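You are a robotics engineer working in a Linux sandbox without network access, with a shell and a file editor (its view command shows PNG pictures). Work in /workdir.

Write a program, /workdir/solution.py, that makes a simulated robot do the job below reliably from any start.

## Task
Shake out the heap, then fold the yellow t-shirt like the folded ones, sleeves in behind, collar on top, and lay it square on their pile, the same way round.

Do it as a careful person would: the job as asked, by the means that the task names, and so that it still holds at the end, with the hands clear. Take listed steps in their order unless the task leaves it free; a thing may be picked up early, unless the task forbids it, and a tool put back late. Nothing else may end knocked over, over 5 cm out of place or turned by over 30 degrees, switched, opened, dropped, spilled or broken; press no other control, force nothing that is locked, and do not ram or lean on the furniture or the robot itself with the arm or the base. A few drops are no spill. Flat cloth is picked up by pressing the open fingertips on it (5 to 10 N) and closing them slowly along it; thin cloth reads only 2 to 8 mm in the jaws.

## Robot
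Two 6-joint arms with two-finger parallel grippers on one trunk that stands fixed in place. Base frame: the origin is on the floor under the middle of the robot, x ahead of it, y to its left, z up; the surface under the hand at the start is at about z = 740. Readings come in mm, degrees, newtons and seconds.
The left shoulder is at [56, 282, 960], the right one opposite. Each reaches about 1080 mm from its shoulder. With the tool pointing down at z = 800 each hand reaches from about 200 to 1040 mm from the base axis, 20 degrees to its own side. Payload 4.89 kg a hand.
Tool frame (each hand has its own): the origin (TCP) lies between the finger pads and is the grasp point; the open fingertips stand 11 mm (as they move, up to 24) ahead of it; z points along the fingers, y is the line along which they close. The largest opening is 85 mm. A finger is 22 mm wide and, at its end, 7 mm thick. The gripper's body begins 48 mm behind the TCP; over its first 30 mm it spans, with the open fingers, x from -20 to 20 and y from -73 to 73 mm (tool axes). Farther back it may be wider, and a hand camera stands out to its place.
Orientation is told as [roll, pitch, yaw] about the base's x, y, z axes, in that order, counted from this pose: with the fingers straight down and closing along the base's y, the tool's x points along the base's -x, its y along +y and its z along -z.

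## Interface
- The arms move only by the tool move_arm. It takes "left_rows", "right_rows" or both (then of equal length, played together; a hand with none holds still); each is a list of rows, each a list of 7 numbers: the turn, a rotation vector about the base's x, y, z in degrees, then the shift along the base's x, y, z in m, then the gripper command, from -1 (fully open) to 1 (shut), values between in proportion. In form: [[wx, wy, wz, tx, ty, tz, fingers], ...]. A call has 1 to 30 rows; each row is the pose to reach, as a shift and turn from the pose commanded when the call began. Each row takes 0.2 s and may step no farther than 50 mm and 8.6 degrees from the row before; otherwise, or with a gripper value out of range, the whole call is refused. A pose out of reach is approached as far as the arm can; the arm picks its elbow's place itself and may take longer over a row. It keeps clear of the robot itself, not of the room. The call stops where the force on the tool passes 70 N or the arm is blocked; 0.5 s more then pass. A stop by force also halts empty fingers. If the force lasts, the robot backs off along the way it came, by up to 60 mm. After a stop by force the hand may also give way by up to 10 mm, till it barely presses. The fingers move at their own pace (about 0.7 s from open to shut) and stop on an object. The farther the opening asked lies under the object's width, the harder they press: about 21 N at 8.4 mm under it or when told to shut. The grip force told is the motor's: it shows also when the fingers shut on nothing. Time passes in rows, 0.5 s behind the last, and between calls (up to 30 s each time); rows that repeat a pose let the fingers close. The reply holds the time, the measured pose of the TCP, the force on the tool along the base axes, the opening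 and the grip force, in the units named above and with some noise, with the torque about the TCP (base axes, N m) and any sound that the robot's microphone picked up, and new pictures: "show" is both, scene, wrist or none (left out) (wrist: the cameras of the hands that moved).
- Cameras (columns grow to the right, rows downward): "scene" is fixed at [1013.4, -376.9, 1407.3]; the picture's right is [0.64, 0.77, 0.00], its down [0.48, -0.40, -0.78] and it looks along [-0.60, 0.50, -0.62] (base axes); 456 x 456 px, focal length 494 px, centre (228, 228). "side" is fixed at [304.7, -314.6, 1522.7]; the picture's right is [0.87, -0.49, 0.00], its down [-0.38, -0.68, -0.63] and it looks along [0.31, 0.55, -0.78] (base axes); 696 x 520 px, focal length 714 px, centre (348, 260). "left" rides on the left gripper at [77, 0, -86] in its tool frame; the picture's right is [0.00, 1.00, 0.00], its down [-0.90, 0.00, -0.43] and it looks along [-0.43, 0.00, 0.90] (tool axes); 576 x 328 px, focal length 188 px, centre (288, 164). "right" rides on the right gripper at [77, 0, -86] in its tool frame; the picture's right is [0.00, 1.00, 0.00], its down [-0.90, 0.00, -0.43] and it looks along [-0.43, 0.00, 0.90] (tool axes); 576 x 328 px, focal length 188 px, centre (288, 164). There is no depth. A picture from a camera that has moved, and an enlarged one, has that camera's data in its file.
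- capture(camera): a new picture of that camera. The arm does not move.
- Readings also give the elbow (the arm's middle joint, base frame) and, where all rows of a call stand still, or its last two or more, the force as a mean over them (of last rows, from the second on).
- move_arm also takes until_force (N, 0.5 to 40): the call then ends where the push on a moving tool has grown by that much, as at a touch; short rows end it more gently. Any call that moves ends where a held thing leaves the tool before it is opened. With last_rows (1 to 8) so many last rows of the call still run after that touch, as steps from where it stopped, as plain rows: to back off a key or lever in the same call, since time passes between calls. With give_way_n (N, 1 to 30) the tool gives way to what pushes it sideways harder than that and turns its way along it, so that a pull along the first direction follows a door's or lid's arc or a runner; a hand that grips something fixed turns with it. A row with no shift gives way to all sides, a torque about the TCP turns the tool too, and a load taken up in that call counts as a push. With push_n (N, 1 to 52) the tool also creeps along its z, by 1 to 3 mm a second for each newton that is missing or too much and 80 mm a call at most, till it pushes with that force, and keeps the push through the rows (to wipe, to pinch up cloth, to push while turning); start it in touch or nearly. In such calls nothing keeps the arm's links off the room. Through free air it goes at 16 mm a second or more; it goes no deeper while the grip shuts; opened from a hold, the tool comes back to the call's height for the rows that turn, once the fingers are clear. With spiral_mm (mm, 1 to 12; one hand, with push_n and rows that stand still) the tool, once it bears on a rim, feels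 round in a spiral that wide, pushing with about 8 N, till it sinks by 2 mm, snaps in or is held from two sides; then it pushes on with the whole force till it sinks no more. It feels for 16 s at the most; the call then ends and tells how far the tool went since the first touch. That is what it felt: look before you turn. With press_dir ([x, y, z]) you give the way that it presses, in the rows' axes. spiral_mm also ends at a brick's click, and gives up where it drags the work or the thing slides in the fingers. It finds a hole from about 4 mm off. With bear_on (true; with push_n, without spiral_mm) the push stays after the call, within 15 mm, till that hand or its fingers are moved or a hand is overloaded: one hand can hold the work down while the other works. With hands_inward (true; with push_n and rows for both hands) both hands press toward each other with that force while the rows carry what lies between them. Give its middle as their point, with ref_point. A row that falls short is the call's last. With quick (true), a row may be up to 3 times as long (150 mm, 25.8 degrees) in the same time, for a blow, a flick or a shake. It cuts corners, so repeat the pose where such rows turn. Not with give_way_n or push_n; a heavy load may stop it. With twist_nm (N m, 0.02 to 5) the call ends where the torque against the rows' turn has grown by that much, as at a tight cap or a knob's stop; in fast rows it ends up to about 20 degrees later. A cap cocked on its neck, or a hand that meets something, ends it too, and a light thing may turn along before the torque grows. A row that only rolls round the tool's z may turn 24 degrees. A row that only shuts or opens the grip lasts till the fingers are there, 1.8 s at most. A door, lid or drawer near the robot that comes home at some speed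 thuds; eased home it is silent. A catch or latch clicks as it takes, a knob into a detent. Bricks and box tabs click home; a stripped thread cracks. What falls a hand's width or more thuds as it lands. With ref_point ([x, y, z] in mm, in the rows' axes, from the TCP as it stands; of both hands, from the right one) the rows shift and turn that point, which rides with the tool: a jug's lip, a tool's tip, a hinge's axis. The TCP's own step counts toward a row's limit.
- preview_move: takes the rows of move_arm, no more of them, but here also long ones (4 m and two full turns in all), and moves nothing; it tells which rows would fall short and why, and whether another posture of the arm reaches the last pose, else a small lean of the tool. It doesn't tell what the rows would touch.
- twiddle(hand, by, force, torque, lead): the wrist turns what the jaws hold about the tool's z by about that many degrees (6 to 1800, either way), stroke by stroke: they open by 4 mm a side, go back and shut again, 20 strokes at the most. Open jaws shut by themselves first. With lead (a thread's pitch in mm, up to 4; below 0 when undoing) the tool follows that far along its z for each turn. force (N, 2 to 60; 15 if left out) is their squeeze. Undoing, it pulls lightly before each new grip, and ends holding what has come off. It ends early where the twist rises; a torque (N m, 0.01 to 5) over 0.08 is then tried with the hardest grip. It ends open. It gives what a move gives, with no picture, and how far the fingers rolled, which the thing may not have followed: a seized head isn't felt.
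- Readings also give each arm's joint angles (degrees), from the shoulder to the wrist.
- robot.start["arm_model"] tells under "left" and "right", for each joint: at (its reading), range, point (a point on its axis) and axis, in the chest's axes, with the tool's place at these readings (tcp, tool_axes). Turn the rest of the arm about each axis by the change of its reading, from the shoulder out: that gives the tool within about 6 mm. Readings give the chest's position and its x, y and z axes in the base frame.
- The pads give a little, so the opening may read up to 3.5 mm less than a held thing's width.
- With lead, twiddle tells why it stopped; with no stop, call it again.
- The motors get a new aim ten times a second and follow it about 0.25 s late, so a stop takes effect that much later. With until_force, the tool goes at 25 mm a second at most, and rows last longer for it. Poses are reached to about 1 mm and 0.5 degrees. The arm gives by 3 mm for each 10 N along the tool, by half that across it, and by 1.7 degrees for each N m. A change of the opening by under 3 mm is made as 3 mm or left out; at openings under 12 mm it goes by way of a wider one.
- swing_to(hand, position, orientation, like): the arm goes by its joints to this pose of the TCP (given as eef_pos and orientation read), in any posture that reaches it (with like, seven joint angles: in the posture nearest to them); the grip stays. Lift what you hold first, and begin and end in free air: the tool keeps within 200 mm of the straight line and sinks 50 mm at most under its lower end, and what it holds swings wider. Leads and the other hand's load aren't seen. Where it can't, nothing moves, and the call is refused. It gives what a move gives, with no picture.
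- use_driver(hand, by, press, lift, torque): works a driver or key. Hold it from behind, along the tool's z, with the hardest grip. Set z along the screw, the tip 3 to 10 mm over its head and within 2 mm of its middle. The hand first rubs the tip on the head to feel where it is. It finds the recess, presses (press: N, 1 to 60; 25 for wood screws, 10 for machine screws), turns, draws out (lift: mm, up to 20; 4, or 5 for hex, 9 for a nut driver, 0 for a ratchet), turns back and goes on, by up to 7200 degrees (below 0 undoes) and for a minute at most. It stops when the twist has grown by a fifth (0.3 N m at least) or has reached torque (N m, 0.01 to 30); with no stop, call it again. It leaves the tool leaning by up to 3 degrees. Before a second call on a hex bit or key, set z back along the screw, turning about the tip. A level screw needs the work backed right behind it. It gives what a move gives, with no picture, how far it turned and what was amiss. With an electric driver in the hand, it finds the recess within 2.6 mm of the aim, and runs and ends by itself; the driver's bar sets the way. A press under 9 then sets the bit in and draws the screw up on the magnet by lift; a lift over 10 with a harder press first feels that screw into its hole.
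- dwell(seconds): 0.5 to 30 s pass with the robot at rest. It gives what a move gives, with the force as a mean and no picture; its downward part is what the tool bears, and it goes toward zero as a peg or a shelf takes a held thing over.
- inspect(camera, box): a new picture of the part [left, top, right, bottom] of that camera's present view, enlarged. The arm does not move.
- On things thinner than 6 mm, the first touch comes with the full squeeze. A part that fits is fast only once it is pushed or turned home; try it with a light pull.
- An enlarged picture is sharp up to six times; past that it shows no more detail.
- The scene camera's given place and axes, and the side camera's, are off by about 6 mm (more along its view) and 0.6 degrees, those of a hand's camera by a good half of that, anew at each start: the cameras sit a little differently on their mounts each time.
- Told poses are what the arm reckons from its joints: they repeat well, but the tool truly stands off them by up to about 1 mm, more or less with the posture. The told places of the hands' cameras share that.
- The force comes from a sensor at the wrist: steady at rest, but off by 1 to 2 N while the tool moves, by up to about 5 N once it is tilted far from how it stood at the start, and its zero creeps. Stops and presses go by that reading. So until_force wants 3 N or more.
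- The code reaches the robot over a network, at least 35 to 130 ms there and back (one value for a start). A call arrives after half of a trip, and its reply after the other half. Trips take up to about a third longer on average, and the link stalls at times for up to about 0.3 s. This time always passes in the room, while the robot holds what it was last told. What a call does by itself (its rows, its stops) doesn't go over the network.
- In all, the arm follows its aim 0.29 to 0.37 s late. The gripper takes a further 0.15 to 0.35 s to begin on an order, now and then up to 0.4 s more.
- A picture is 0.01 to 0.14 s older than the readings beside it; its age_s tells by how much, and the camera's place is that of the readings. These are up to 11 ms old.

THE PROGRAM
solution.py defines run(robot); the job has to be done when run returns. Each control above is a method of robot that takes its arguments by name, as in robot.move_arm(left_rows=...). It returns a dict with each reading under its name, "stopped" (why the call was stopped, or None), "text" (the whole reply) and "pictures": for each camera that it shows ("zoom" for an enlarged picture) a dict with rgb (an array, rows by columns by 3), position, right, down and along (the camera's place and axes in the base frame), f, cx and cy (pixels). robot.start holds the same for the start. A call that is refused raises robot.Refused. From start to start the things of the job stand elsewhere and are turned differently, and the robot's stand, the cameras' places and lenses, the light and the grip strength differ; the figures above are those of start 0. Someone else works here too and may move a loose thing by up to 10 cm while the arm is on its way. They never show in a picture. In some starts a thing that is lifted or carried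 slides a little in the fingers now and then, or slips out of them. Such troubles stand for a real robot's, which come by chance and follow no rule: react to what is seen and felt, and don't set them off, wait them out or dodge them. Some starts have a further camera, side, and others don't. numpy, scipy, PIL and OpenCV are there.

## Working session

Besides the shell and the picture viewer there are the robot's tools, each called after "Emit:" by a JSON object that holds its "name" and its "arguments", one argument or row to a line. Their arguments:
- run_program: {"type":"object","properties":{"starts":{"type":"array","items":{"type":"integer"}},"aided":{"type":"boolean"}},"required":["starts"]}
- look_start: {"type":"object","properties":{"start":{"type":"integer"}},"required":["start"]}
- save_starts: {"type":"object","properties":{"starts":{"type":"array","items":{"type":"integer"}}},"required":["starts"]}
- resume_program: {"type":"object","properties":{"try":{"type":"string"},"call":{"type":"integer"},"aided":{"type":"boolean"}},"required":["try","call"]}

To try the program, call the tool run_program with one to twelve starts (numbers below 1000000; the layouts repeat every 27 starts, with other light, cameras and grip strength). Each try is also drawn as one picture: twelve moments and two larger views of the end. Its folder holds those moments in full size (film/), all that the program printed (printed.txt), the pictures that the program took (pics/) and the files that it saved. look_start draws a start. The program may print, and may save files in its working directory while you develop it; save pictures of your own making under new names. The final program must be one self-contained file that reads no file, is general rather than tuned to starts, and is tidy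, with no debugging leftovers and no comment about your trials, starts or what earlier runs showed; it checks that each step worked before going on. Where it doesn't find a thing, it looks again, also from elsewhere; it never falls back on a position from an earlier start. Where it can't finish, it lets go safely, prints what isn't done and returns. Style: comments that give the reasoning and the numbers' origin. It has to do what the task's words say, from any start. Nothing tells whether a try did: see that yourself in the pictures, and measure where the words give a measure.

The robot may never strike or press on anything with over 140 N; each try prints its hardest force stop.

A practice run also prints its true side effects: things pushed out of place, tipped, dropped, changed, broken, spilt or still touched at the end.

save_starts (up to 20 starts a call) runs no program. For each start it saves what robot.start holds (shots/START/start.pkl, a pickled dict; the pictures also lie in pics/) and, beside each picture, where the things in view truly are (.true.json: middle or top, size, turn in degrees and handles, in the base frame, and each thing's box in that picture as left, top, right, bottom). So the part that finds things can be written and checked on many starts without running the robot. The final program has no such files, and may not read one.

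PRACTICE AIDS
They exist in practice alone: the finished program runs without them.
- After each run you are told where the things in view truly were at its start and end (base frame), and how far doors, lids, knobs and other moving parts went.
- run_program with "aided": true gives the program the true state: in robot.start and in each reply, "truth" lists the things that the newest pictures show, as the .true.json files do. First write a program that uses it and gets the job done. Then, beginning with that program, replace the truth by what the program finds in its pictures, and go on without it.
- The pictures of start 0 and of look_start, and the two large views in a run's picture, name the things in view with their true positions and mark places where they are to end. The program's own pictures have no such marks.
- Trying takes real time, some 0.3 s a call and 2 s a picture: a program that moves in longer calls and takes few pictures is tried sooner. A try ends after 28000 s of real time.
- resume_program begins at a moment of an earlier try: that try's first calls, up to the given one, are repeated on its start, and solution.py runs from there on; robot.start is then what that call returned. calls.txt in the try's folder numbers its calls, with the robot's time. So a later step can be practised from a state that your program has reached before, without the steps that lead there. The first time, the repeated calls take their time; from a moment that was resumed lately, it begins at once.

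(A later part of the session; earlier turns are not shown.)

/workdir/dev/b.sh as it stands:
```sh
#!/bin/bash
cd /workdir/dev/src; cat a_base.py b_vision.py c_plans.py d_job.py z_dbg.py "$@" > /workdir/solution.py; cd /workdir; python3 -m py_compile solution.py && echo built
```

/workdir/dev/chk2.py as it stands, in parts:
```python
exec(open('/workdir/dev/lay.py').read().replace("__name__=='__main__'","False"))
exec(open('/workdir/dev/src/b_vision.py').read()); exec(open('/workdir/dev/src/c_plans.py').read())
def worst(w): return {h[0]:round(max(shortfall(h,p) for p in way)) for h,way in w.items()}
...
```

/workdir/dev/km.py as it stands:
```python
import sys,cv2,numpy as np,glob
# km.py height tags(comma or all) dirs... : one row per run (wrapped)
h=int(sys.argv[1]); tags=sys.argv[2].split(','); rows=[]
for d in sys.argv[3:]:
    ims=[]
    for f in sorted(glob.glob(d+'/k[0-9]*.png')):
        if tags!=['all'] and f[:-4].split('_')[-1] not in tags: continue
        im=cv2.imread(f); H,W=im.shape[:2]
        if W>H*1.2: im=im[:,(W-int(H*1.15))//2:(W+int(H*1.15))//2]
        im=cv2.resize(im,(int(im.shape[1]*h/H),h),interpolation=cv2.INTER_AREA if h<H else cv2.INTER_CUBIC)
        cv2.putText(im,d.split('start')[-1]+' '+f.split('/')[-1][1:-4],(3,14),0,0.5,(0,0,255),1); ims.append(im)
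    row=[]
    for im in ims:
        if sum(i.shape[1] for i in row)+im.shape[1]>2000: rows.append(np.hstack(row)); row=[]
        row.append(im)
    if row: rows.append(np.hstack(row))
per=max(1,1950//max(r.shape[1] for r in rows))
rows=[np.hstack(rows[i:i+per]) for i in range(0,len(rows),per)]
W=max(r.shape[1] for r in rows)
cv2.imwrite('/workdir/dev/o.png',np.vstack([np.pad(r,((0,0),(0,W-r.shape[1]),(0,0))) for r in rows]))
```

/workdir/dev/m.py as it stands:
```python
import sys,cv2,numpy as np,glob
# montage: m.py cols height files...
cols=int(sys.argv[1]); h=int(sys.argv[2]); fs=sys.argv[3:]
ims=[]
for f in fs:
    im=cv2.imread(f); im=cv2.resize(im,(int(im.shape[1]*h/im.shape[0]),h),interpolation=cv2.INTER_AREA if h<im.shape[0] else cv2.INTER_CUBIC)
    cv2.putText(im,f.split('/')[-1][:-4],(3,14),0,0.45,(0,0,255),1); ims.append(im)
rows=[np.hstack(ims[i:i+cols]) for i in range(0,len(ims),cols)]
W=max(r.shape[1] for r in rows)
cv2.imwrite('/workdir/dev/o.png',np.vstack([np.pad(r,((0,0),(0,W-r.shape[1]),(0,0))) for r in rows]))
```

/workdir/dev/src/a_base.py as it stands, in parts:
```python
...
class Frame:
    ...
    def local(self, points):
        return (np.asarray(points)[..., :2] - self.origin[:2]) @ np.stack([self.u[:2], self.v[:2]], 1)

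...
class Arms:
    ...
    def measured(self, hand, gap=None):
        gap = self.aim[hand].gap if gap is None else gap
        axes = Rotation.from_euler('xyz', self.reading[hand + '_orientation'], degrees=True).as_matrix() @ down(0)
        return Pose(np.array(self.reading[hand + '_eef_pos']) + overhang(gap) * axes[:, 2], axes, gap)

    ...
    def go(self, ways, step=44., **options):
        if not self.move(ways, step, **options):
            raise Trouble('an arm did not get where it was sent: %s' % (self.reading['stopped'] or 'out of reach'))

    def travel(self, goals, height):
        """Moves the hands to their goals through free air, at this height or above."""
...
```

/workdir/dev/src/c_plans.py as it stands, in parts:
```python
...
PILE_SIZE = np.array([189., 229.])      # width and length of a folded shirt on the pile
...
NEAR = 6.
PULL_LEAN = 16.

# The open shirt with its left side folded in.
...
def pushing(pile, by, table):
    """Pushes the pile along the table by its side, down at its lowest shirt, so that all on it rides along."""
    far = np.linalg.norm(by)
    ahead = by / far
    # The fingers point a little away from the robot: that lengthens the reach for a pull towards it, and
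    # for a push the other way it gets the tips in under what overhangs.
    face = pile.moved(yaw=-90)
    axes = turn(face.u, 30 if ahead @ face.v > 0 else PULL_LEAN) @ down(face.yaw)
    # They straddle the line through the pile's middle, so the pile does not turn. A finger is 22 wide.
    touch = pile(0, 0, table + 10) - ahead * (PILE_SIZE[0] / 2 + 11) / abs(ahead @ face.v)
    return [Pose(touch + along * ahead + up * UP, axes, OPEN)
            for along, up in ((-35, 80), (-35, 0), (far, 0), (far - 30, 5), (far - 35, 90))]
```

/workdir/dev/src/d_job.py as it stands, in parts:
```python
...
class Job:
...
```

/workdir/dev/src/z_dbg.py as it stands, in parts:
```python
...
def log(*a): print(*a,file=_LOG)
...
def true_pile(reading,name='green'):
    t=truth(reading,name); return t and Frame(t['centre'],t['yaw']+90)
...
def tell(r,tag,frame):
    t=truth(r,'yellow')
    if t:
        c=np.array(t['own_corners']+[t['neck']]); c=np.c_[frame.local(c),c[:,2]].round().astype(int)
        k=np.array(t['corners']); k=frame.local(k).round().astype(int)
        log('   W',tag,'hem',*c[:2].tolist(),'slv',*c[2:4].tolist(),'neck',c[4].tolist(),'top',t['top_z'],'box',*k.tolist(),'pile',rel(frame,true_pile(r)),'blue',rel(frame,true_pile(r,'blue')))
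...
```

Emit:
{"name": "run_program", "arguments": {
  "starts": [6,18,25,35,42,41,70,78,56,104,93,90],
  "aided": true
}}

```text
start 6: the program ran to its end; ended at 170 s after 80 calls; force stops 0; side effects: none; picture: runs/024_start6/film.png
truly, at the start (base frame, mm): yellow t-shirt middle [656.0, -30.0, 742.0], its own corners (two of the hem, then the upper outer ends) [[606.0, -311.0, 742.0], [374.0, -73.0, 742.0], [562.0, 230.0, 743.0], [914.0, -131.0, 743.0]], the middle of its top edge [801.0, 111.0, 742.0], 100% lying open; folded green t-shirt middle [893.0, -380.0, 771.0], turned -38.0 degrees; folded blue t-shirt middle [904.0, -371.0, 750.0], turned -40.0 degrees
truly, at the end (base frame, mm): yellow t-shirt middle [890.0, -371.0, 795.0], its own corners (two of the hem, then the upper outer ends) [[894.0, -269.0, 792.0], [971.0, -343.0, 794.0], [886.0, -301.0, 803.0], [965.0, -354.0, 793.0]], the middle of its top edge [965.0, -281.0, 773.0], 28% lying open; folded green t-shirt middle [884.0, -370.0, 771.0], turned -37.0 degrees; folded blue t-shirt middle [889.0, -355.0, 750.0], turned -36.0 degrees

start 18: the program ran to its end; ended at 177 s after 82 calls; force stops 0; side effects: none; picture: runs/024_start18/film.png
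truly, at the start (base frame, mm): yellow t-shirt middle [620.0, -117.0, 742.0], its own corners (two of the hem, then the upper outer ends) [[561.0, -396.0, 742.0], [336.0, -150.0, 742.0], [535.0, 146.0, 743.0], [874.0, -227.0, 743.0]], the middle of its top edge [770.0, 19.0, 742.0], 100% lying open; folded green t-shirt middle [876.0, -505.0, 771.0], turned -35.0 degrees; folded blue t-shirt middle [886.0, -495.0, 750.0], turned -38.0 degrees
truly, at the end (base frame, mm): yellow t-shirt middle [878.0, -501.0, 796.0], its own corners (two of the hem, then the upper outer ends) [[880.0, -424.0, 794.0], [951.0, -457.0, 787.0], [869.0, -441.0, 800.0], [951.0, -483.0, 792.0]], the middle of its top edge [952.0, -397.0, 772.0], 28% lying open; folded green t-shirt middle [873.0, -489.0, 771.0], turned -35.0 degrees; folded blue t-shirt middle [862.0, -464.0, 750.0], turned -38.0 degrees

start 25: the program ran to its end; ended at 168 s after 80 calls; force stops 0; side effects: none; picture: runs/024_start25/film.png
truly, at the start (base frame, mm): yellow t-shirt middle [622.0, -55.0, 742.0], its own corners (two of the hem, then the upper outer ends) [[586.0, -338.0, 742.0], [342.0, -111.0, 742.0], [516.0, 201.0, 743.0], [885.0, -143.0, 743.0]], the middle of its top edge [760.0, 93.0, 742.0], 100% lying open; folded green t-shirt middle [855.0, -397.0, 771.0], turned -68.0 degrees; folded blue t-shirt middle [863.0, -398.0, 750.0], turned -70.0 degrees
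truly, at the end (base frame, mm): yellow t-shirt middle [848.0, -393.0, 795.0], its own corners (two of the hem, then the upper outer ends) [[895.0, -306.0, 790.0], [918.0, -381.0, 787.0], [875.0, -328.0, 801.0], [900.0, -413.0, 796.0]], the middle of its top edge [950.0, -339.0, 767.0], 28% lying open; folded green t-shirt middle [840.0, -392.0, 771.0], turned -62.0 degrees; folded blue t-shirt middle [849.0, -387.0, 750.0], turned -61.0 degrees

start 35: the program ran to its end; ended at 167 s after 80 calls; force stops 0; side effects: none; picture: runs/024_start35/film.png
truly, at the start (base frame, mm): yellow t-shirt middle [653.0, -30.0, 742.0], its own corners (two of the hem, then the upper outer ends) [[606.0, -312.0, 742.0], [371.0, -75.0, 742.0], [556.0, 229.0, 743.0], [912.0, -129.0, 743.0]], the middle of its top edge [797.0, 112.0, 742.0], 100% lying open; folded green t-shirt middle [898.0, -391.0, 771.0], turned -49.0 degrees; folded blue t-shirt middle [914.0, -393.0, 750.0], turned -52.0 degrees
truly, at the end (base frame, mm): yellow t-shirt middle [882.0, -397.0, 796.0], its own corners (two of the hem, then the upper outer ends) [[917.0, -321.0, 788.0], [953.0, -379.0, 786.0], [896.0, -323.0, 799.0], [948.0, -396.0, 788.0]], the middle of its top edge [976.0, -306.0, 777.0], 28% lying open; folded green t-shirt middle [886.0, -383.0, 771.0], turned -46.0 degrees; folded blue t-shirt middle [895.0, -375.0, 750.0], turned -45.0 degrees

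start 42: the program ran to its end; ended at 154 s after 69 calls; force stops 0; side effects: kid pile was pushed out of place; picture: runs/024_start42/film.png
truly, at the start (base frame, mm): yellow t-shirt middle [658.0, -86.0, 742.0], its own corners (two of the hem, then the upper outer ends) [[608.0, -367.0, 742.0], [376.0, -129.0, 742.0], [564.0, 175.0, 743.0], [916.0, -187.0, 743.0]], the middle of its top edge [803.0, 55.0, 742.0], 100% lying open; folded green t-shirt middle [856.0, -486.0, 771.0], turned -36.0 degrees; folded blue t-shirt middle [865.0, -476.0, 750.0], turned -38.0 degrees
truly, at the end (base frame, mm): yellow t-shirt middle [590.0, 30.0, 753.0], its own corners (two of the hem, then the upper outer ends) [[523.0, -38.0, 743.0], [535.0, -44.0, 750.0], [536.0, 50.0, 752.0], [611.0, -31.0, 759.0]], the middle of its top edge [507.0, -53.0, 742.0], 24% lying open; folded green t-shirt middle [679.0, -317.0, 771.0], turned -26.0 degrees; folded blue t-shirt middle [690.0, -312.0, 750.0], turned -27.0 degrees
Not done: the pile is out of reach

start 41: the program ran to its end; ended at 104 s after 52 calls; force stops 0; side effects: none; picture: runs/024_start41/film.png
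truly, at the start (base frame, mm): yellow t-shirt middle [605.0, -57.0, 742.0], its own corners (two of the hem, then the upper outer ends) [[586.0, -342.0, 742.0], [329.0, -130.0, 742.0], [484.0, 192.0, 743.0], [873.0, -130.0, 743.0]], the middle of its top edge [734.0, 99.0, 742.0], 100% lying open; folded green t-shirt middle [798.0, -428.0, 771.0], turned -25.0 degrees; folded blue t-shirt middle [808.0, -420.0, 750.0], turned -28.0 degrees
truly, at the end (base frame, mm): yellow t-shirt middle [569.0, -29.0, 745.0], its own corners (two of the hem, then the upper outer ends) [[516.0, -278.0, 742.0], [391.0, -180.0, 758.0], [637.0, 50.0, 765.0], [794.0, -58.0, 743.0]], the middle of its top edge [668.0, 150.0, 742.0], 75% lying open; folded green t-shirt middle [798.0, -428.0, 771.0], turned -25.0 degrees; folded blue t-shirt middle [808.0, -420.0, 750.0], turned -28.0 degrees
Trying again: the fingers do not hold the cloth
Trying again: the fingers do not hold the cloth
Not done: the fingers do not hold the cloth

start 70: the program ran to its end; ended at 170 s after 80 calls; force stops 0; side effects: none; picture: runs/024_start70/film.png
truly, at the start (base frame, mm): yellow t-shirt middle [650.0, -88.0, 742.0], its own corners (two of the hem, then the upper outer ends) [[585.0, -366.0, 742.0], [366.0, -115.0, 742.0], [570.0, 178.0, 743.0], [902.0, -202.0, 743.0]], the middle of its top edge [802.0, 46.0, 742.0], 100% lying open; folded green t-shirt middle [880.0, -488.0, 771.0], turned -46.0 degrees; folded blue t-shirt middle [895.0, -488.0, 750.0], turned -49.0 degrees
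truly, at the end (base frame, mm): yellow t-shirt middle [873.0, -480.0, 797.0], its own corners (two of the hem, then the upper outer ends) [[905.0, -426.0, 783.0], [934.0, -454.0, 791.0], [875.0, -402.0, 796.0], [945.0, -413.0, 785.0]], the middle of its top edge [963.0, -398.0, 771.0], 28% lying open; folded green t-shirt middle [872.0, -478.0, 771.0], turned -43.0 degrees; folded blue t-shirt middle [878.0, -463.0, 750.0], turned -42.0 degrees

start 78: the program ran to its end; ended at 151 s after 69 calls; force stops 0; side effects: kid pile was pushed out of place; picture: runs/024_start78/film.png
truly, at the start (base frame, mm): yellow t-shirt middle [612.0, -58.0, 742.0], its own corners (two of the hem, then the upper outer ends) [[575.0, -341.0, 742.0], [332.0, -113.0, 742.0], [507.0, 199.0, 743.0], [875.0, -147.0, 743.0]], the middle of its top edge [751.0, 90.0, 742.0], 100% lying open; folded green t-shirt middle [807.0, -431.0, 771.0], turned -22.0 degrees; folded blue t-shirt middle [818.0, -425.0, 750.0], turned -24.0 degrees
truly, at the end (base frame, mm): yellow t-shirt middle [576.0, 11.0, 753.0], its own corners (two of the hem, then the upper outer ends) [[516.0, -49.0, 746.0], [525.0, -64.0, 757.0], [535.0, 17.0, 754.0], [583.0, -42.0, 759.0]], the middle of its top edge [502.0, -83.0, 742.0], 26% lying open; folded green t-shirt middle [624.0, -268.0, 771.0], turned -12.0 degrees; folded blue t-shirt middle [635.0, -266.0, 750.0], turned -13.0 degrees
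Not done: the pile is out of reach

start 56: the program ran to its end; ended at 149 s after 68 calls; force stops 0; side effects: kid pile was pushed out of place; picture: runs/024_start56/film.png
truly, at the start (base frame, mm): yellow t-shirt middle [574.0, -29.0, 742.0], its own corners (two of the hem, then the upper outer ends) [[562.0, -314.0, 742.0], [300.0, -109.0, 742.0], [446.0, 217.0, 743.0], [843.0, -94.0, 743.0]], the middle of its top edge [699.0, 131.0, 742.0], 100% lying open; folded green t-shirt middle [793.0, -417.0, 771.0], turned -30.0 degrees; folded blue t-shirt middle [801.0, -407.0, 750.0], turned -33.0 degrees
truly, at the end (base frame, mm): yellow t-shirt middle [576.0, 6.0, 753.0], its own corners (two of the hem, then the upper outer ends) [[526.0, -60.0, 746.0], [525.0, -72.0, 756.0], [530.0, 12.0, 755.0], [608.0, -52.0, 756.0]], the middle of its top edge [514.0, -95.0, 742.0], 26% lying open; folded green t-shirt middle [661.0, -303.0, 771.0], turned -21.0 degrees; folded blue t-shirt middle [674.0, -301.0, 750.0], turned -22.0 degrees
Not done: the pile is out of reach

start 104: the program ran to its end; ended at 174 s after 82 calls; force stops 0; side effects: none; picture: runs/024_start104/film.png
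truly, at the start (base frame, mm): yellow t-shirt middle [635.0, -120.0, 742.0], its own corners (two of the hem, then the upper outer ends) [[574.0, -399.0, 742.0], [351.0, -151.0, 742.0], [551.0, 144.0, 743.0], [889.0, -230.0, 743.0]], the middle of its top edge [785.0, 16.0, 742.0], 100% lying open; folded green t-shirt middle [877.0, -498.0, 771.0], turned -33.0 degrees; folded blue t-shirt middle [886.0, -487.0, 750.0], turned -35.0 degrees
truly, at the end (base frame, mm): yellow t-shirt middle [885.0, -484.0, 797.0], its own corners (two of the hem, then the upper outer ends) [[868.0, -398.0, 783.0], [956.0, -443.0, 785.0], [882.0, -421.0, 799.0], [950.0, -465.0, 802.0]], the middle of its top edge [951.0, -385.0, 775.0], 29% lying open; folded green t-shirt middle [877.0, -477.0, 771.0], turned -31.0 degrees; folded blue t-shirt middle [861.0, -451.0, 750.0], turned -33.0 degrees

start 93: the program ran to its end; ended at 168 s after 80 calls; force stops 0; side effects: none; picture: runs/024_start93/film.png
truly, at the start (base frame, mm): yellow t-shirt middle [671.0, -33.0, 742.0], its own corners (two of the hem, then the upper outer ends) [[621.0, -314.0, 742.0], [389.0, -75.0, 742.0], [578.0, 228.0, 743.0], [929.0, -135.0, 743.0]], the middle of its top edge [817.0, 108.0, 742.0], 100% lying open
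truly, at the end (base frame, mm): yellow t-shirt middle [859.0, -359.0, 797.0], its own corners (two of the hem, then the upper outer ends) [[888.0, -305.0, 783.0], [935.0, -359.0, 787.0], [884.0, -293.0, 801.0], [923.0, -373.0, 790.0]], the middle of its top edge [960.0, -291.0, 783.0], 28% lying open; folded green t-shirt middle [867.0, -352.0, 771.0], turned -56.0 degrees; folded blue t-shirt middle [881.0, -353.0, 750.0], turned -55.0 degrees

start 90: the program ran to its end; ended at 168 s after 80 calls; force stops 0; side effects: none; picture: runs/024_start90/film.png
truly, at the start (base frame, mm): yellow t-shirt middle [622.0, -125.0, 742.0], its own corners (two of the hem, then the upper outer ends) [[556.0, -403.0, 742.0], [338.0, -152.0, 742.0], [543.0, 140.0, 743.0], [873.0, -241.0, 742.0]], the middle of its top edge [775.0, 8.0, 742.0], 100% lying open; folded green t-shirt middle [850.0, -467.0, 771.0], turned -51.0 degrees; folded blue t-shirt middle [867.0, -471.0, 750.0], turned -54.0 degrees
truly, at the end (base frame, mm): yellow t-shirt middle [837.0, -472.0, 797.0], its own corners (two of the hem, then the upper outer ends) [[864.0, -424.0, 783.0], [921.0, -456.0, 785.0], [864.0, -406.0, 801.0], [905.0, -471.0, 797.0]], the middle of its top edge [930.0, -406.0, 783.0], 27% lying open; folded green t-shirt middle [841.0, -459.0, 771.0], turned -49.0 degrees; folded blue t-shirt middle [849.0, -448.0, 750.0], turned -46.0 degrees
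```

```bash
cd /workdir; for s in 42 78 18; do echo == $s; sed -n '/pile top/,$p' runs/024_start$s/log.txt | grep -E "^# (near|pile)|W (pulled|pile|home)" | sed -E 's/hem .*top [0-9.]+ box.*\] pile/pile/' | cut -c1-150; done; echo == 41; sed -n '/# drag/,$p' runs/024_start41/log.txt | cut -c1-215 | head -42
```

```text
== 42
# pile top 781.37
# near 190.00
# pile (frame=F(714.9,-341.5,59.2) share=1.00 cover=1.00 error=1.54)
   W pulled pile [ -1.4 -10.9] 2.4 blue [2.9 0.5] 1.4
# near 10.00
# pile (frame=F(695.9,-327.8,62.6) share=1.00 cover=1.00 error=1.51)
   W pulled pile [-0.8 -5.7] 1.8 blue [5.2 3.7] 0.8
# near 5.00
# pile (frame=F(680.2,-317.0,65.6) share=1.00 cover=1.00 error=1.45)
   W pulled pile [-1.4 -5.7] 1.4 blue [6.  3.8] 0.4
== 78
# pile top 781.67
# near 185.00
# pile (frame=F(666.2,-300.8,71.9) share=1.00 cover=1.00 error=1.11)
   W pulled pile [ -2.6 -20. ] 2.0 blue [  9.1 -14.4] 1.0
# near 15.00
# pile (frame=F(642.8,-283.5,76.0) share=1.00 cover=1.00 error=1.10)
   W pulled pile [-3.3 -5.4] 3.1 blue [ 7.8 -0.8] 3.1
# near 10.00
# pile (frame=F(624.6,-269.6,78.7) share=1.00 cover=1.00 error=1.09)
   W pulled pile [-1.8 -4.3] 2.0 blue [8.3 0.3] 1.0
== 18
# pile top 780.67
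# near 210.00
# pile (frame=F(718.7,-341.3,57.7) share=1.00 cover=1.00 error=1.02)
   W pulled pile [-1.6 -9.2] 1.8 blue [1.2 2.5] 0.8
# near 0.00
# pile from hang 0.70
   W pile pile [1.5 0.1] -0.7 blue [ 4.8 11.6] -1.7
   W home pile [-10.6  11. ] -0.2 blue [-34.   25.2] -3.2
== 41
# drag 85.00
  [  55r  39.1s] n=14 ok=True  | r tip [ 350.9 -115.6  793.6] miss 0.8 F [0.4 0.  0.8] g 40.0/0.0 sf -98 | l tip [482.4 168.8 792.9] miss 0.4 F [0.1 0.  0. ] g 40.9/0.1 sf -413
# unmoved 1.00
  [  59r  40.6s] n=3 ok=True  | r tip [ 350.8 -115.5  745.9] miss 0.8 F [ 0.7 -0.5  0.2] g 40.0/0.1 sf -493 | l tip [482.5 168.5 745.8] miss 0.4 F [ 0.1  0.  -0.2] g 40.9/0.0 sf -421
  [  98r  44.5s] n=12 ok=True {'push_n': 6, 'press_dir': [0, 0, -1]} | r tip [ 366.6 -127.9  741.8] miss 4.3 F [-1.2  0.2  6.1] g 4.5/9.8 sf -497 | l tip [498.9 155.8 742. ] miss 4.1 F [-1.3  0.   8.1] g 3.6/28.7 sf
  [ 142r  46.2s] n=5 ok=True  | r tip [300.5 -75.3 745.6] miss 2.7 F [ 0.3 -2.5 -0.1] g 3.9/9.1 sf -497 | l tip [431.7 210.3 745.5] miss 2.7 F [ 0.5 -0.8 -1.1] g 3.6/29.0 sf -406
  [ 200r  50.2s] n=16 ok=True  | r tip [ 390.1 -149.   752.9] miss 2.3 F [ 0.1 -0.7  1. ] g 3.9/8.5 sf -413 | l tip [618.6  55.6 751.8] miss 3.3 F [-1.2 -1.5 -0.4] g 3.6/28.3 sf -51
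  [ 228r  53.7s] n=11 ok=True  | r tip [ 420.5 -174.   820.9] miss 2.7 F [0.4 0.  0.1] g 22.7/0.0 sf -376 | l tip [648.6  31.3 820.4] miss 3.1 F [-1.7 -1.  -0.7] g 23.5/0.1 sf -4
  [ 231r  57.0s] n=12 ok=True  | l tip [429.1 329.7 947.6] miss 2.6 F [-0.8  0.2 -0.4] g 85.1/0.1 sf -2 | r tip [ 525.5  -20.1 1180.9] miss 2.2 F [-0.8 -0.4  0. ] g 84.8/0.1 sf -114
# shirt (frame=F(397.2,-186.6,51.4) share=1.00 cover=1.00 error=1.56) True
   W half hem [87, -224, 742] [-90, -224, 758] slv [-41, 110, 765] [171, 123, 742] neck [-79, 207, 742] top 765.0 box [-160, 203] [-158, -226] [87, -224] [171, 123] pile none blue none
  [ 237r  61.4s] n=16 ok=True  | r tip [ 536.6 -265.7  792.9] miss 0.4 F [0.3 0.6 0.5] g 40.3/0.0 sf -114 | l tip [787.9 -78.4 792.3] miss 0.8 F [-0.4 -0.2  0. ] g 40.3/0.0 sf -23
# unmoved 0.87
  [ 242r  62.9s] n=3 ok=True  | r tip [ 536.2 -265.3  745.3] miss 0.8 F [0.3 0.  0.9] g 40.3/0.1 sf -412 | l tip [788.1 -78.3 745.6] miss 0.6 F [-0.2  0.1  0.1] g 40.3/0.1 sf -27
  [ 283r  66.7s] n=12 ok=True {'push_n': 6, 'press_dir': [0, 0, -1]} | r tip [ 521.2 -253.   741.8] miss 4.3 F [ 0.4 -0.9  4.9] g 0.8/29.0 sf -417 | l tip [773.  -65.8 742.1] miss 4.0 F [ 0.  -0.4  7.2] g 4.5/5.9 sf
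  [ 300r  70.2s] n=14 ok=True  | l tip [772.3 -66.  885.9] miss 4.2 F [-0.8 -0.4 -0.7] g 85.1/0.2 sf -29 | r tip [ 520.5 -253.4  887.6] miss 2.6 F [-0.3 -0.5 -0.1] g 85.1/0.0 sf -391
  [ 305r  73.8s] n=14 ok=True  | l tip [429.  329.5 945.5] miss 4.6 F [ 0.  -1.2 -0.3] g 85.1/0.1 sf -29 | r tip [ 524.9  -19.6 1180.5] miss 2.6 F [-0.4 -0.5  0.2] g 85.1/0.1 sf -114
# shirt (frame=F(397.0,-187.7,51.4) share=0.95 cover=0.93 error=2.57) True
   W half hem [74, -221, 745] [-89, -223, 758] slv [-40, 110, 765] [156, 120, 746] neck [-79, 208, 742] top 765.0 box [-161, 204] [-157, -226] [74, -221] [156, 120] pile none blue none
  [ 311r  78.2s] n=16 ok=True  | r tip [ 536.9 -266.8  793.6] miss 1.0 F [ 0.  -0.5  0.5] g 40.3/0.0 sf -114 | l tip [788.  -79.5 793.4] miss 0.6 F [-0.3 -0.7 -0.2] g 40.3/0.2 sf -22
# unmoved 0.86
  [ 316r  79.6s] n=3 ok=True  | r tip [ 536.4 -266.6  746.5] miss 0.5 F [ 0.  -0.7  0.7] g 40.3/0.0 sf -412 | l tip [788.1 -79.3 746.2] miss 0.6 F [-0.5  0.2  0. ] g 40.3/0.0 sf -26
  [ 347r  82.8s] n=12 ok=True {'push_n': 6, 'press_dir': [0, 0, -1]} | r tip [ 521.3 -254.6  741.5] miss 4.6 F [ 1.2 -1.8  7.2] g 0.0/23.1 sf -418 | l tip [772.9 -66.7 742.3] miss 3.9 F [ 0.5 -2.1  5.6] g 2.8/6.1 sf
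  [ 366r  86.3s] n=14 ok=True  | l tip [772.1 -66.7 886.3] miss 3.8 F [ 0.3 -0.1 -0.2] g 85.1/0.2 sf -29 | r tip [ 520.5 -254.2  887.6] miss 2.6 F [-0.7  0.   0.1] g 85.1/0.1 sf -392
  [ 370r  89.9s] n=14 ok=True  | l tip [428.8 329.8 945.7] miss 4.5 F [-0.6 -0.7 -0.5] g 85.1/0.0 sf -29 | r tip [ 525.1  -19.8 1180.4] miss 2.7 F [ 0.6 -0.2  0.2] g 85.1/0.1 sf -114
# shirt (frame=F(396.7,-187.5,51.5) share=0.95 cover=0.93 error=2.67) True
   W half hem [73, -221, 742] [-89, -223, 758] slv [-40, 110, 765] [155, 120, 745] neck [-78, 208, 742] top 765.0 box [-160, 204] [-157, -226] [73, -221] [148, 126] pile none blue none
  [ 377r  94.3s] n=16 ok=True  | r tip [ 536.4 -266.9  793.1] miss 0.7 F [ 0.2 -0.5  0.9] g 40.9/0.1 sf -115 | l tip [788.2 -79.2 793.7] miss 1.2 F [ 0.  -0.4  0.4] g 39.5/0.0 sf -23
# unmoved 0.86
  [ 381r  95.8s] n=3 ok=True  | r tip [ 535.9 -266.5  745.9] miss 0.2 F [0.3 0.2 1.1] g 40.3/0.1 sf -413 | l tip [787.7 -79.  746.7] miss 0.8 F [-0.1  0.1 -1.1] g 39.5/0.0 sf -27
  [ 404r  99.0s] n=12 ok=True {'push_n': 6, 'press_dir': [0, 0, -1]} | r tip [ 521.1 -253.7  741.7] miss 4.4 F [ 0.8 -1.8  5.2] g 0.8/0.4 sf -418 | l tip [773.3 -66.9 741.9] miss 4.5 F [ 1.9 -1.3  6.7] g 3.6/3.0 sf 
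  [ 423r 102.5s] n=14 ok=True  | l tip [772.  -66.5 886.7] miss 3.6 F [-0.5  0.6 -0.4] g 84.8/0.0 sf -29 | r tip [ 520.1 -253.2  887.7] miss 2.6 F [-0.4  0.1  0. ] g 85.1/0.0 sf -390
  [ 426r 104.3s] n=5 ok=True  | l tip [772.  -66.5 886.7] miss 3.6 F [-0.5 -0.6  0.3] g 84.8/0.1 sf -28 | r tip [ 520.  -253.1  887.6] miss 2.7 F [ 0.  -0.1  0.6] g 85.1/0.0 sf -388
```

```bash
cd /workdir; python3 dev/km.py 320 bundle,pile,home runs/024_start{6,18,25,35,70,104,93,90} && echo ok
```

```text
ok
```

View /workdir/dev/o.png

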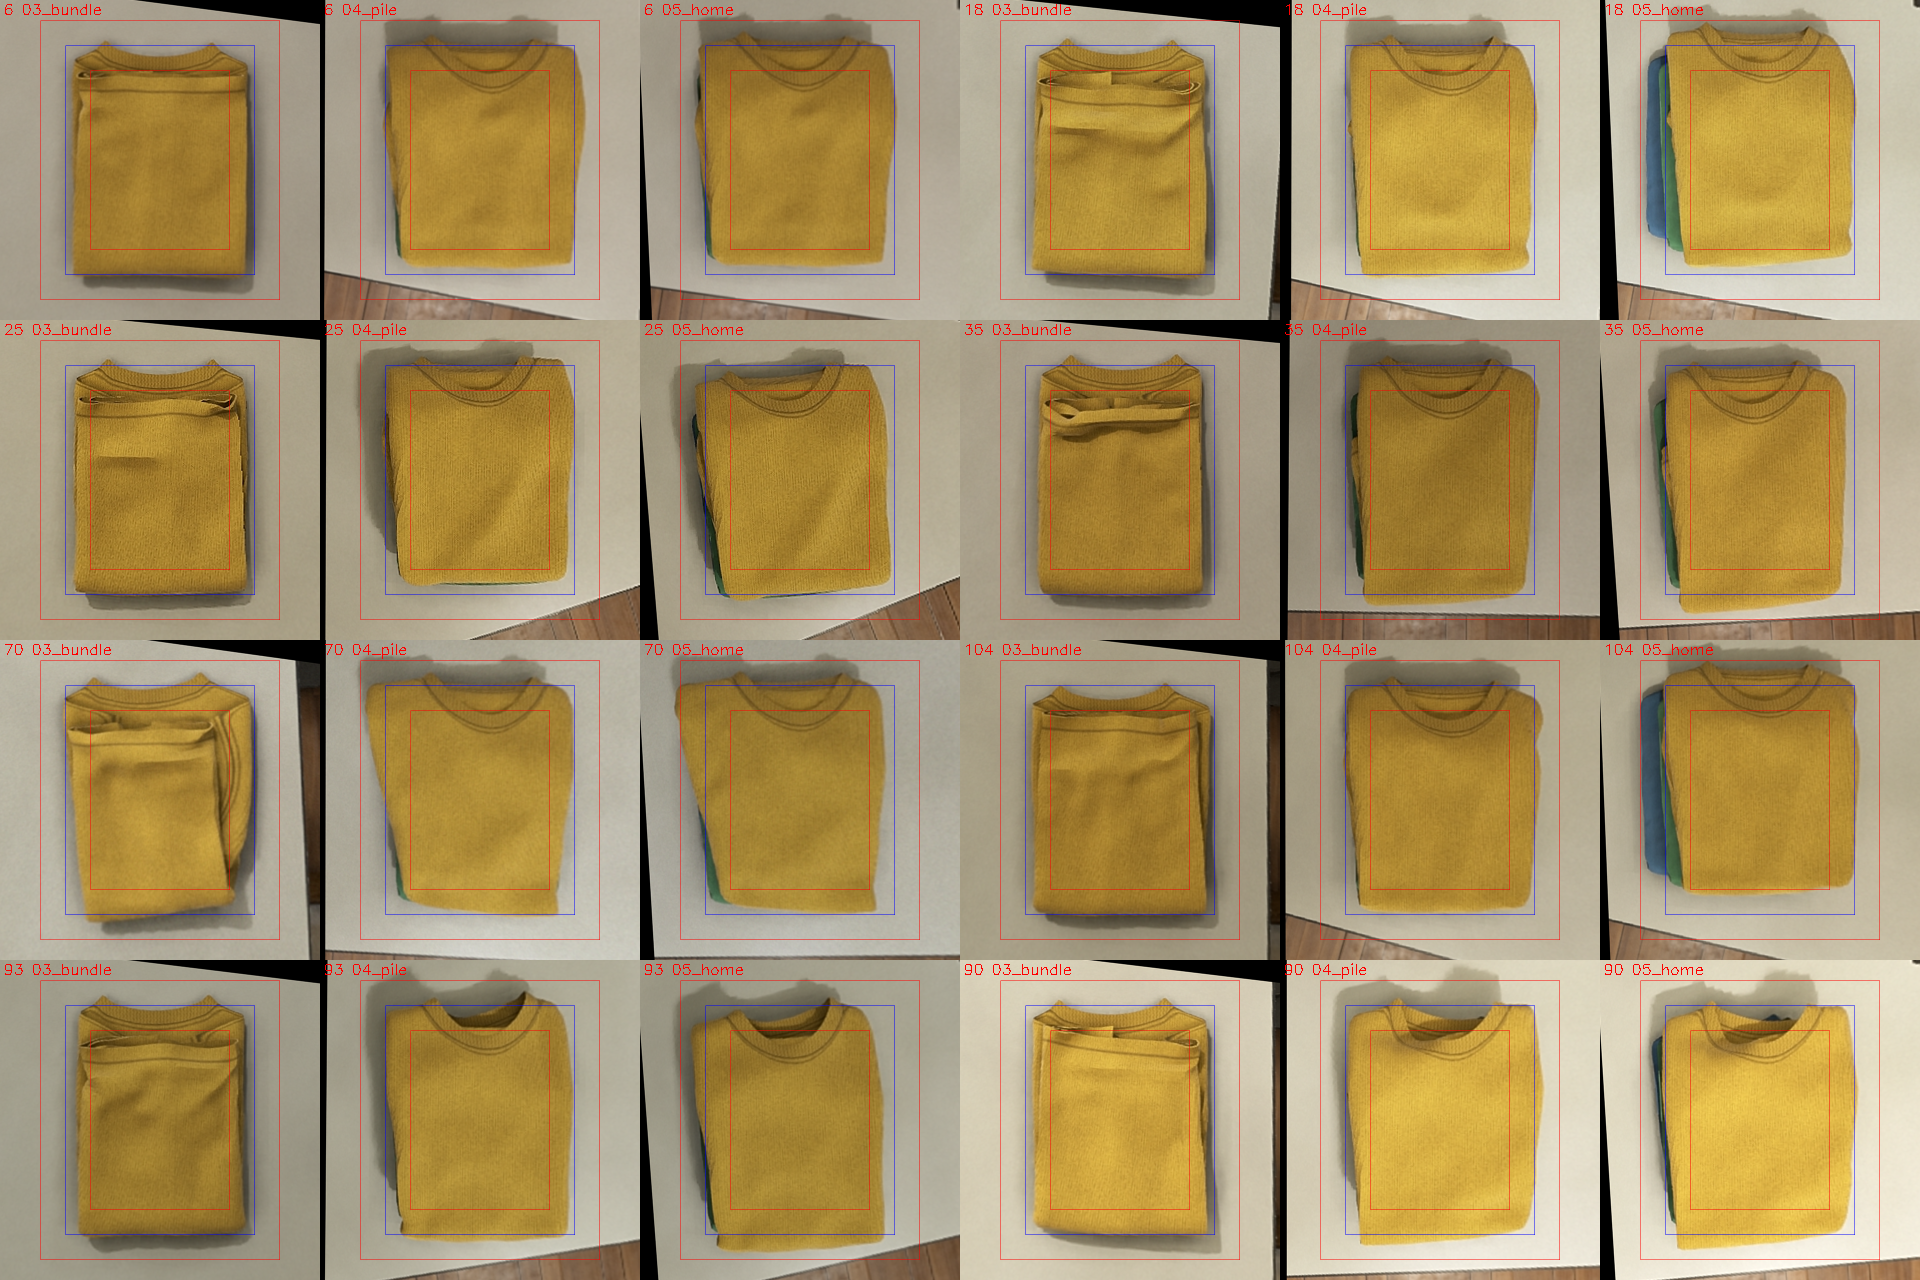

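```bash
cd /workdir; for s in 6 18 25 35 70 104 93 90; do echo "$s $(grep -E 'W pile' runs/024_start$s/log.txt | cut -c11-170)"; echo "     $(grep '# shape' runs/024_start$s/log.txt | sed 's/.*length=//;s/widths=//' | sed -n '1p;3,5p' | tr '\n' '|') $(grep 'W home' runs/024_start$s/log.txt | sed 's/.*\] pile/pile/')"; done; cat runs/024_start18/log.txt | tail -8 | cut -c1-200
```

```text
6 hem [-58, 88, 792] [48, 75, 794] slv [-45, 57, 803] [50, 64, 793] neck [5, 119, 772] top 820.0 box [-95, 110] [-77, -93] [82, -96] [97, 115] pile [-0.8  1.2] -0
     443.42 [161.  172.1] bulge=1.36)|230.29 [173.1 173. ] bulge=0.86)|227.82 [174.1 201.9] bulge=3.76)|230.30 [173.5 204. ] bulge=2.84)| pile [-13.    2.7] 0.3 blue [-18.1  17.7] 1.3
18 hem [-41, 57, 794] [37, 70, 787] slv [-40, 38, 800] [52, 47, 793] neck [5, 120, 774] top 818.0 box [-86, 115] [-76, -106] [83, -103] [86, 114] pile [1.5 0.1] -0
     445.59 [161.6 171.4] bulge=1.53)|233.85 [174.9 166.9] bulge=1.37)|238.65 [170.6 186.8] bulge=3.41)|241.39 [170.  188.6] bulge=4.32)| pile [-10.6  11. ] -0.2 blue [-34.   25.2] -3.2
25 hem [-58, 86, 791] [19, 72, 787] slv [-48, 59, 801] [39, 41, 796] neck [-3, 119, 768] top 818.0 box [-79, -93] [79, -99] [88, 122] [-94, 113] pile [-0.1 -0.9] -
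     442.94 [163.1 174. ] bulge=1.61)|233.70 [172.2 173.3] bulge=1.16)|228.43 [168.6 197.1] bulge=1.64)|229.63 [169.9 196. ] bulge=2.85)| pile [-10.3 -13.4] 4.5 blue [-11.3  -3.1] 5.5
35 hem [-26, 67, 788] [40, 52, 786] slv [-40, 51, 799] [49, 37, 788] neck [5, 119, 776] top 816.0 box [-78, 115] [-74, -114] [73, -107] [96, 109] pile [0.4 0.3] -1
     447.60 [157.1 162.5] bulge=1.73)|237.36 [164.4 160.4] bulge=0.75)|245.21 [162.  190.5] bulge=3.15)|247.22 [163.1 186. ] bulge=5.55)| pile [-12.8  -3.4] 1.9 blue [-12.7   8.6] 2.9
70 hem [-18, 61, 783] [22, 61, 791] slv [-57, 57, 796] [3, 97, 785] neck [5, 121, 771] top 821.0 box [-112, 111] [-72, -92] [73, -108] [86, 115] pile [1.1 0.2] -1.
     447.21 [137.5 148.5] bulge=39.42)|238.99 [156.6 192.4] bulge=3.36)|238.40 [154.5 210.9] bulge=3.27)|240.00 [156.4 208.3] bulge=3.66)| pile [-12.1   1.7] 2.5 blue [-18.6  16.5] 3.5
104 hem [-58, 65, 784] [40, 68, 786] slv [-35, 50, 799] [46, 46, 803] neck [6, 116, 777] top 817.0 box [-85, 111] [-79, -101] [80, -99] [97, 106] pile [0.2 0.1] -1.
     441.45 [157.1 178.4] bulge=1.22)|228.99 [171.8 177.9] bulge=0.89)|233.56 [173.4 198.4] bulge=3.39)|233.57 [174.4 201.4] bulge=2.85)| pile [-11.2  16.8] 1.0 blue [-38.6  30.4] -1.0
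93 hem [-31, 44, 783] [40, 51, 787] slv [-44, 48, 801] [44, 33, 790] neck [-2, 106, 783] top 818.0 box [-72, -112] [77, -110] [79, 119] [-94, 108] pile [-0.5  0.4]
     443.44 [158.9 168. ] bulge=1.80)|236.89 [165.5 165.6] bulge=1.29)|244.95 [168.7 188.7] bulge=2.59)|245.46 [169.6 189.7] bulge=2.51)| pile [-13.6  -9.4] 1.4 blue [-5.2  1.8] 2.4
90 hem [-20, 42, 783] [42, 63, 785] slv [-33, 54, 802] [43, 43, 797] neck [10, 103, 783] top 820.0 box [-80, -116] [78, -101] [89, 111] [-89, 102] pile [-0.7  0.6]
     442.02 [161.5 176.3] bulge=1.29)|233.85 [172.3 174.6] bulge=1.34)|241.39 [173.2 199.7] bulge=2.56)|242.47 [175.9 201.9] bulge=1.79)| pile [-12.6  -1.8] 1.1 blue [-15.9  11.4] 4.1
# shape (frame=F(658.8,-440.4,57.5) length=238.65 widths=[170.6 186.8] bulge=3.41)
   W pile hem [-41, 57, 794] [37, 70, 787] slv [-40, 38, 800] [52, 47, 793] neck [5, 120, 774] top 818.0 box [-86, 115] [-76, -106] [83, -103] [86, 114] pile [1.5 0.1] -0.7 blue [ 4.8 11.6] -1.7
  [1110r 166.1s] n=8 ok=True  | r tip [ 619.3 -238.3  829.9] miss 0.6 F [ 0.3 -0.1  0. ] g 84.7/0.1 sf -162
  [1176r 172.9s] n=30 ok=True  | r tip [ 778.  -402.9  797.4] miss 0.6 F [ 0.4  0.  -1. ] g 84.7/0.0 sf -268
  [1178r 174.2s] n=3 ok=True  | r tip [ 776.6 -401.   839.6] miss 0.9 F [ 0.1 -0.1 -0.4] g 84.7/0.1 sf -289
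  [1181r 176.5s] n=8 ok=True  | l tip [430.4 330.6 949.8] miss 0.8 F [-0.3 -0.1  0. ] g 84.7/0.0 sf -449 | r tip [ 886.7 -511.6 1022.8] miss 1.2 F [ 0.5 -0.2  0.5] g 84.7/0.0 sf -17
# shape (frame=F(821.1,-593.4,57.1) length=241.39 widths=[170.  188.6] bulge=4.32)
   W home hem [-42, 68, 794] [35, 82, 787] slv [-41, 48, 800] [50, 61, 792] neck [2, 132, 772] top 818.0 box [-88, 126] [-74, -95] [85, -90] [82, 127] pile [-10.6  11. ] -0.2 blue [-34.   25.2] -3.2
```

```bash
cd /workdir; tail -12 runs/024_start18/calls.txt | cut -c1-150; cat > dev/src/t7.py <<'E'
def main(robot):
    job=Job(robot); arms=job.arms; r=robot.capture(camera='right')
    pile=true_pile(r); home=np.array([876.,-505.,0]); tell(r,'before',pile)
    way=pushing(pile,home-pile.origin,740.)
    arms.travel({'right':way[0]},850); arms.go({'right':way[1:2]},step=15)
    for k,part in enumerate((0.17,0.25,0.5,0.75,1.0)):
        p=way[1]._replace(tip=way[1].tip+part*(way[2].tip-way[1].tip))
        arms.go({'right':[p]},step=15)
        r=robot.capture(camera='right'); log('tip',pile.local(arms.measured('right').tip)); tell(r,'push',pile)
        cv2.imwrite(f'k{k:02d}_push.png',r['pictures']['right']['rgb'][::-1,::-1,::-1])
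    arms.go({'right':way[3:4]},step=15); r=robot.capture(camera='right'); tell(r,'back',pile)
    cv2.imwrite(f'k09_push.png',r['pictures']['right']['rgb'][::-1,::-1,::-1])
E
dev/b.sh t7.py
```

```text
71 151.2 s capture
72 155.4 s move_arm
73 158.7 s move_arm
74 163.4 s move_arm
75 163.5 s capture
76 163.7 s inspect
77 166.1 s move_arm
78 172.9 s move_arm
79 174.2 s move_arm
80 176.5 s move_arm
81 176.7 s capture
82 176.8 s inspect
built
```

Emit:
{"name": "resume_program", "arguments": {
  "try": "runs/024_start18",
  "call": 76,
  "aided": true
}}

```text
start 18: the program ran to its end; ended at 175 s after 10 calls; force stops 0; side effects: kid pile was pushed out of place; kid pile is still touched; picture: runs/025_start18/film.png
truly, at the start (base frame, mm): yellow t-shirt middle [620.0, -117.0, 742.0], its own corners (two of the hem, then the upper outer ends) [[561.0, -396.0, 742.0], [336.0, -150.0, 742.0], [535.0, 146.0, 743.0], [874.0, -227.0, 743.0]], the middle of its top edge [770.0, 19.0, 742.0], 100% lying open; folded green t-shirt middle [876.0, -505.0, 771.0], turned -35.0 degrees; folded blue t-shirt middle [886.0, -495.0, 750.0], turned -38.0 degrees
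truly, at the end (base frame, mm): yellow t-shirt middle [831.0, -463.0, 796.0], its own corners (two of the hem, then the upper outer ends) [[836.0, -386.0, 794.0], [906.0, -422.0, 787.0], [825.0, -403.0, 800.0], [905.0, -449.0, 792.0]], the middle of its top edge [909.0, -362.0, 772.0], 28% lying open; folded blue t-shirt middle [822.0, -430.0, 750.0], turned -40.0 degrees; folded green t-shirt middle [827.0, -451.0, 771.0], turned -38.0 degrees
EXC Trouble('an arm did not get where it was sent: out of reach')
```

```bash
cd /workdir; grep -v "^  File\|^    " runs/025_start18/log.txt | sed -E 's/hem .*neck/neck/; s/top [0-9.]+ box.*\] pile/pile/' | cut -c1-170; python3 dev/m.py 2 400 runs/025_start18/k0[0-3]_push.png
```

```text
# V {}
   W before neck [2, 120, 774] pile [0. 0.] 0.0 blue [ 3.2 11.6] -1.0
  [ 447r 166.2s] n=8 ok=True  | r tip [ 621.1 -238.2  829.8] miss 0.4 F [0.4 0.3 0.4] g 84.7/0.1 sf -162
  [ 449r 168.1s] n=6 ok=True  | r tip [ 621.4 -238.2  750. ] miss 0.6 F [0.1 0.3 0.3] g 84.7/0.0 sf -392
  [ 451r 169.4s] n=3 ok=True  | r tip [ 652.1 -269.7  750.3] miss 1.0 F [ 0.3  0.3 -1.3] g 84.7/0.0 sf -379
tip [-96.3  23.7]
   W push neck [6, 118, 774] pile [ 1.9 -1.1] -1.0 blue [ 3.7 10.8] -1.0
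  [ 459r 170.7s] n=2 ok=True  | r tip [ 666.2 -285.2  751.6] miss 1.7 F [-1.4  1.9  3.7] g 85.5/0.9 sf -371
tip [-76.1  18.4]
   W push neck [30, 111, 773] pile [19.9 -8.6] -3.0 blue [19.2  5.3] -3.0
  [ 470r 172.6s] n=5 ok=True  | r tip [ 710.8 -331.   755.3] miss 5.6 F [-4.9  6.1 11.7] g 86.4/1.3 sf -341
tip [-13.7   4.2]
   W push neck [103, 100, 772] pile [ 84.1 -19.3] -5.0 blue [75.4 -5.9] -5.0
  [ 483r 174.4s] n=5 ok=False  | r tip [ 755.1 -377.6  758.1] miss 8.4 F [-4.7  6.5 14.6] g 86.4/0.0 sf -306
Traceback (most recent call last):
<run_path>.Trouble: an arm did not get where it was sent: out of reach
```

View /workdir/dev/o.png

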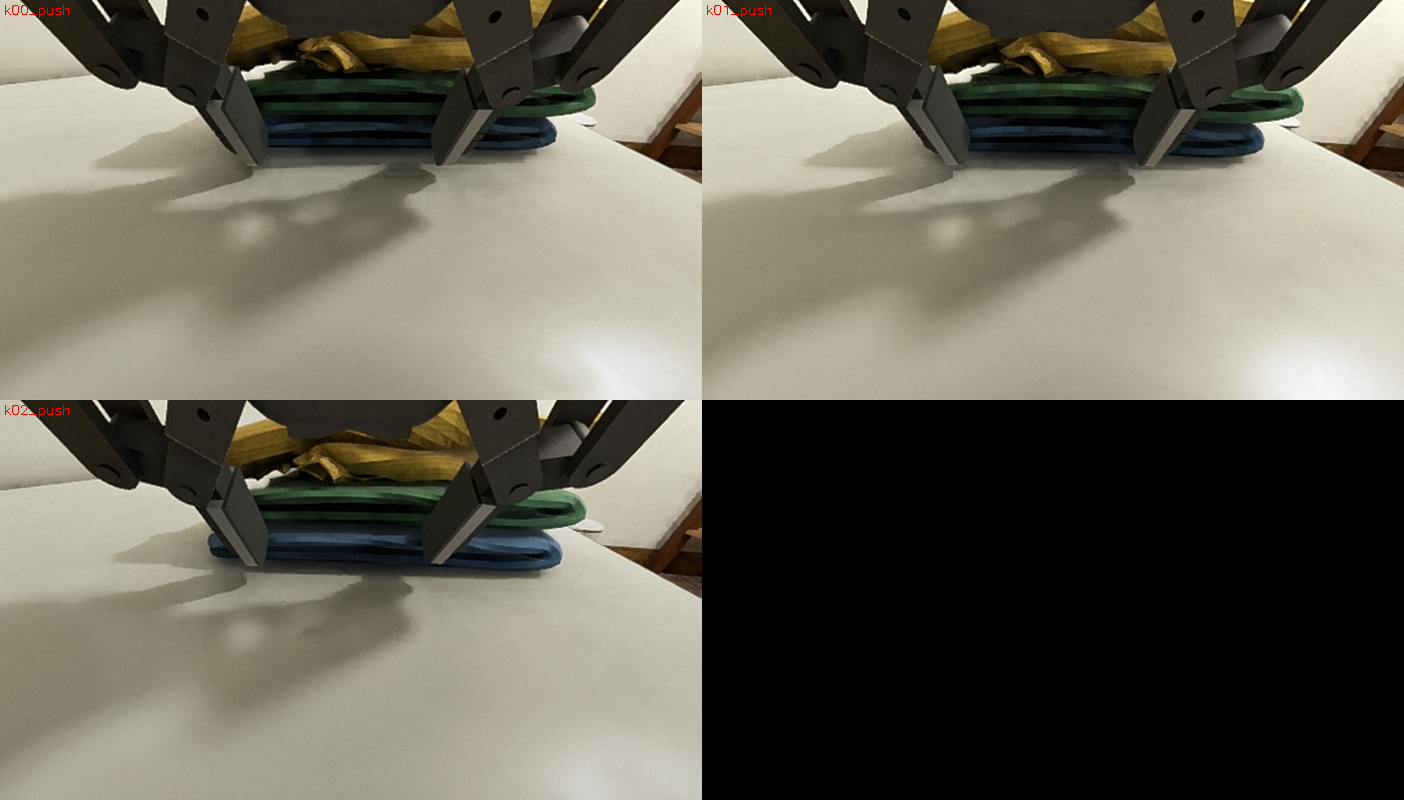

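```bash
cd /workdir; python3 - <<'E'
s=open('dev/src/c_plans.py').read()
s=s.replace("30 if ahead @ face.v > 0 else PULL_LEAN","PUSH_LEAN if ahead @ face.v > 0 else PULL_LEAN").replace("PULL_LEAN = 16.","PULL_LEAN = 16.\nPUSH_LEAN = 18.")
s=s.replace("touch = pile(0, 0, table + 10) - ahead * (PILE_SIZE[0] / 2 + 11) / abs(ahead @ face.v)","touch = pile(0, 0, table + 7) - ahead * (PILE_SIZE[0] / 2 + (2 if ahead @ face.v > 0 else 11)) / abs(ahead @ face.v)")
s=s.replace("((-35, 80), (-35, 0), (far, 0), (far - 30, 5), (far - 35, 90))","((-40, 80), (-40, 0), (far, 0), (far - 30, 3), (far - 35, 90))")
open('dev/src/c_plans.py','w').write(s)
E
dev/b.sh t7.py; python3 dev/km.py 330 half,sleeves runs/024_start{70,78,56} && sed -n '/# drag/,/# shape/p' runs/024_start70/log.txt | grep -E "push_n|n=1[6-9]|W half|# sh" | cut -c1-240
```

```text
built
  [  93r  43.1s] n=12 ok=True {'push_n': 6, 'press_dir': [0, 0, -1]} | r tip [ 402.9 -118.5  742.2] miss 3.9 F [-0.9  0.9  6. ] g 3.9/9.5 sf -463 | l tip [577.8 140.6 742. ] miss 4.0 F [-0.2  0.7  7.9] g 4.4/7.4 sf -327
  [ 220r  49.2s] n=16 ok=True  | r tip [ 390.3 -106.   752.7] miss 2.4 F [-1.  -1.2  1.6] g 3.6/7.8 sf -430 | l tip [639.   71.6 751.8] miss 3.2 F [-0.9 -0.5  0.5] g 4.4/7.5 sf -51
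# shirt (frame=F(382.4,-139.1,43.2) share=1.00 cover=0.99 error=3.07) True
   W half hem [81, -226, 742] [-84, -218, 757] slv [-19, 123, 755] [171, 120, 742] neck [-80, 209, 742] top 761.0 box [-150, -223] [81, -226] [171, 120] [-161, 205] pile none blue none
  [ 260r  60.3s] n=16 ok=True  | r tip [ 508.5 -237.8  793.6] miss 0.8 F [ 0.3 -0.4  0.2] g 40.3/0.0 sf -95 | l tip [784.2 -88.5 792.5] miss 0.6 F [ 0.   0.  -0.7] g 40.0/0.0 sf -20
  [ 305r  65.4s] n=12 ok=True {'push_n': 6, 'press_dir': [0, 0, -1]} | r tip [ 495.8 -223.5  742.1] miss 4.1 F [ 0.9 -1.4  6.1] g 3.9/5.2 sf -434 | l tip [771.2 -74.1 741.8] miss 4.3 F [ 1.1 -1.7  6.6] g 3.9/8.8 sf -27
# shape (frame=F(367.2,-130.6,43.0) length=447.21 widths=[137.5 148.5] bulge=39.42)
```

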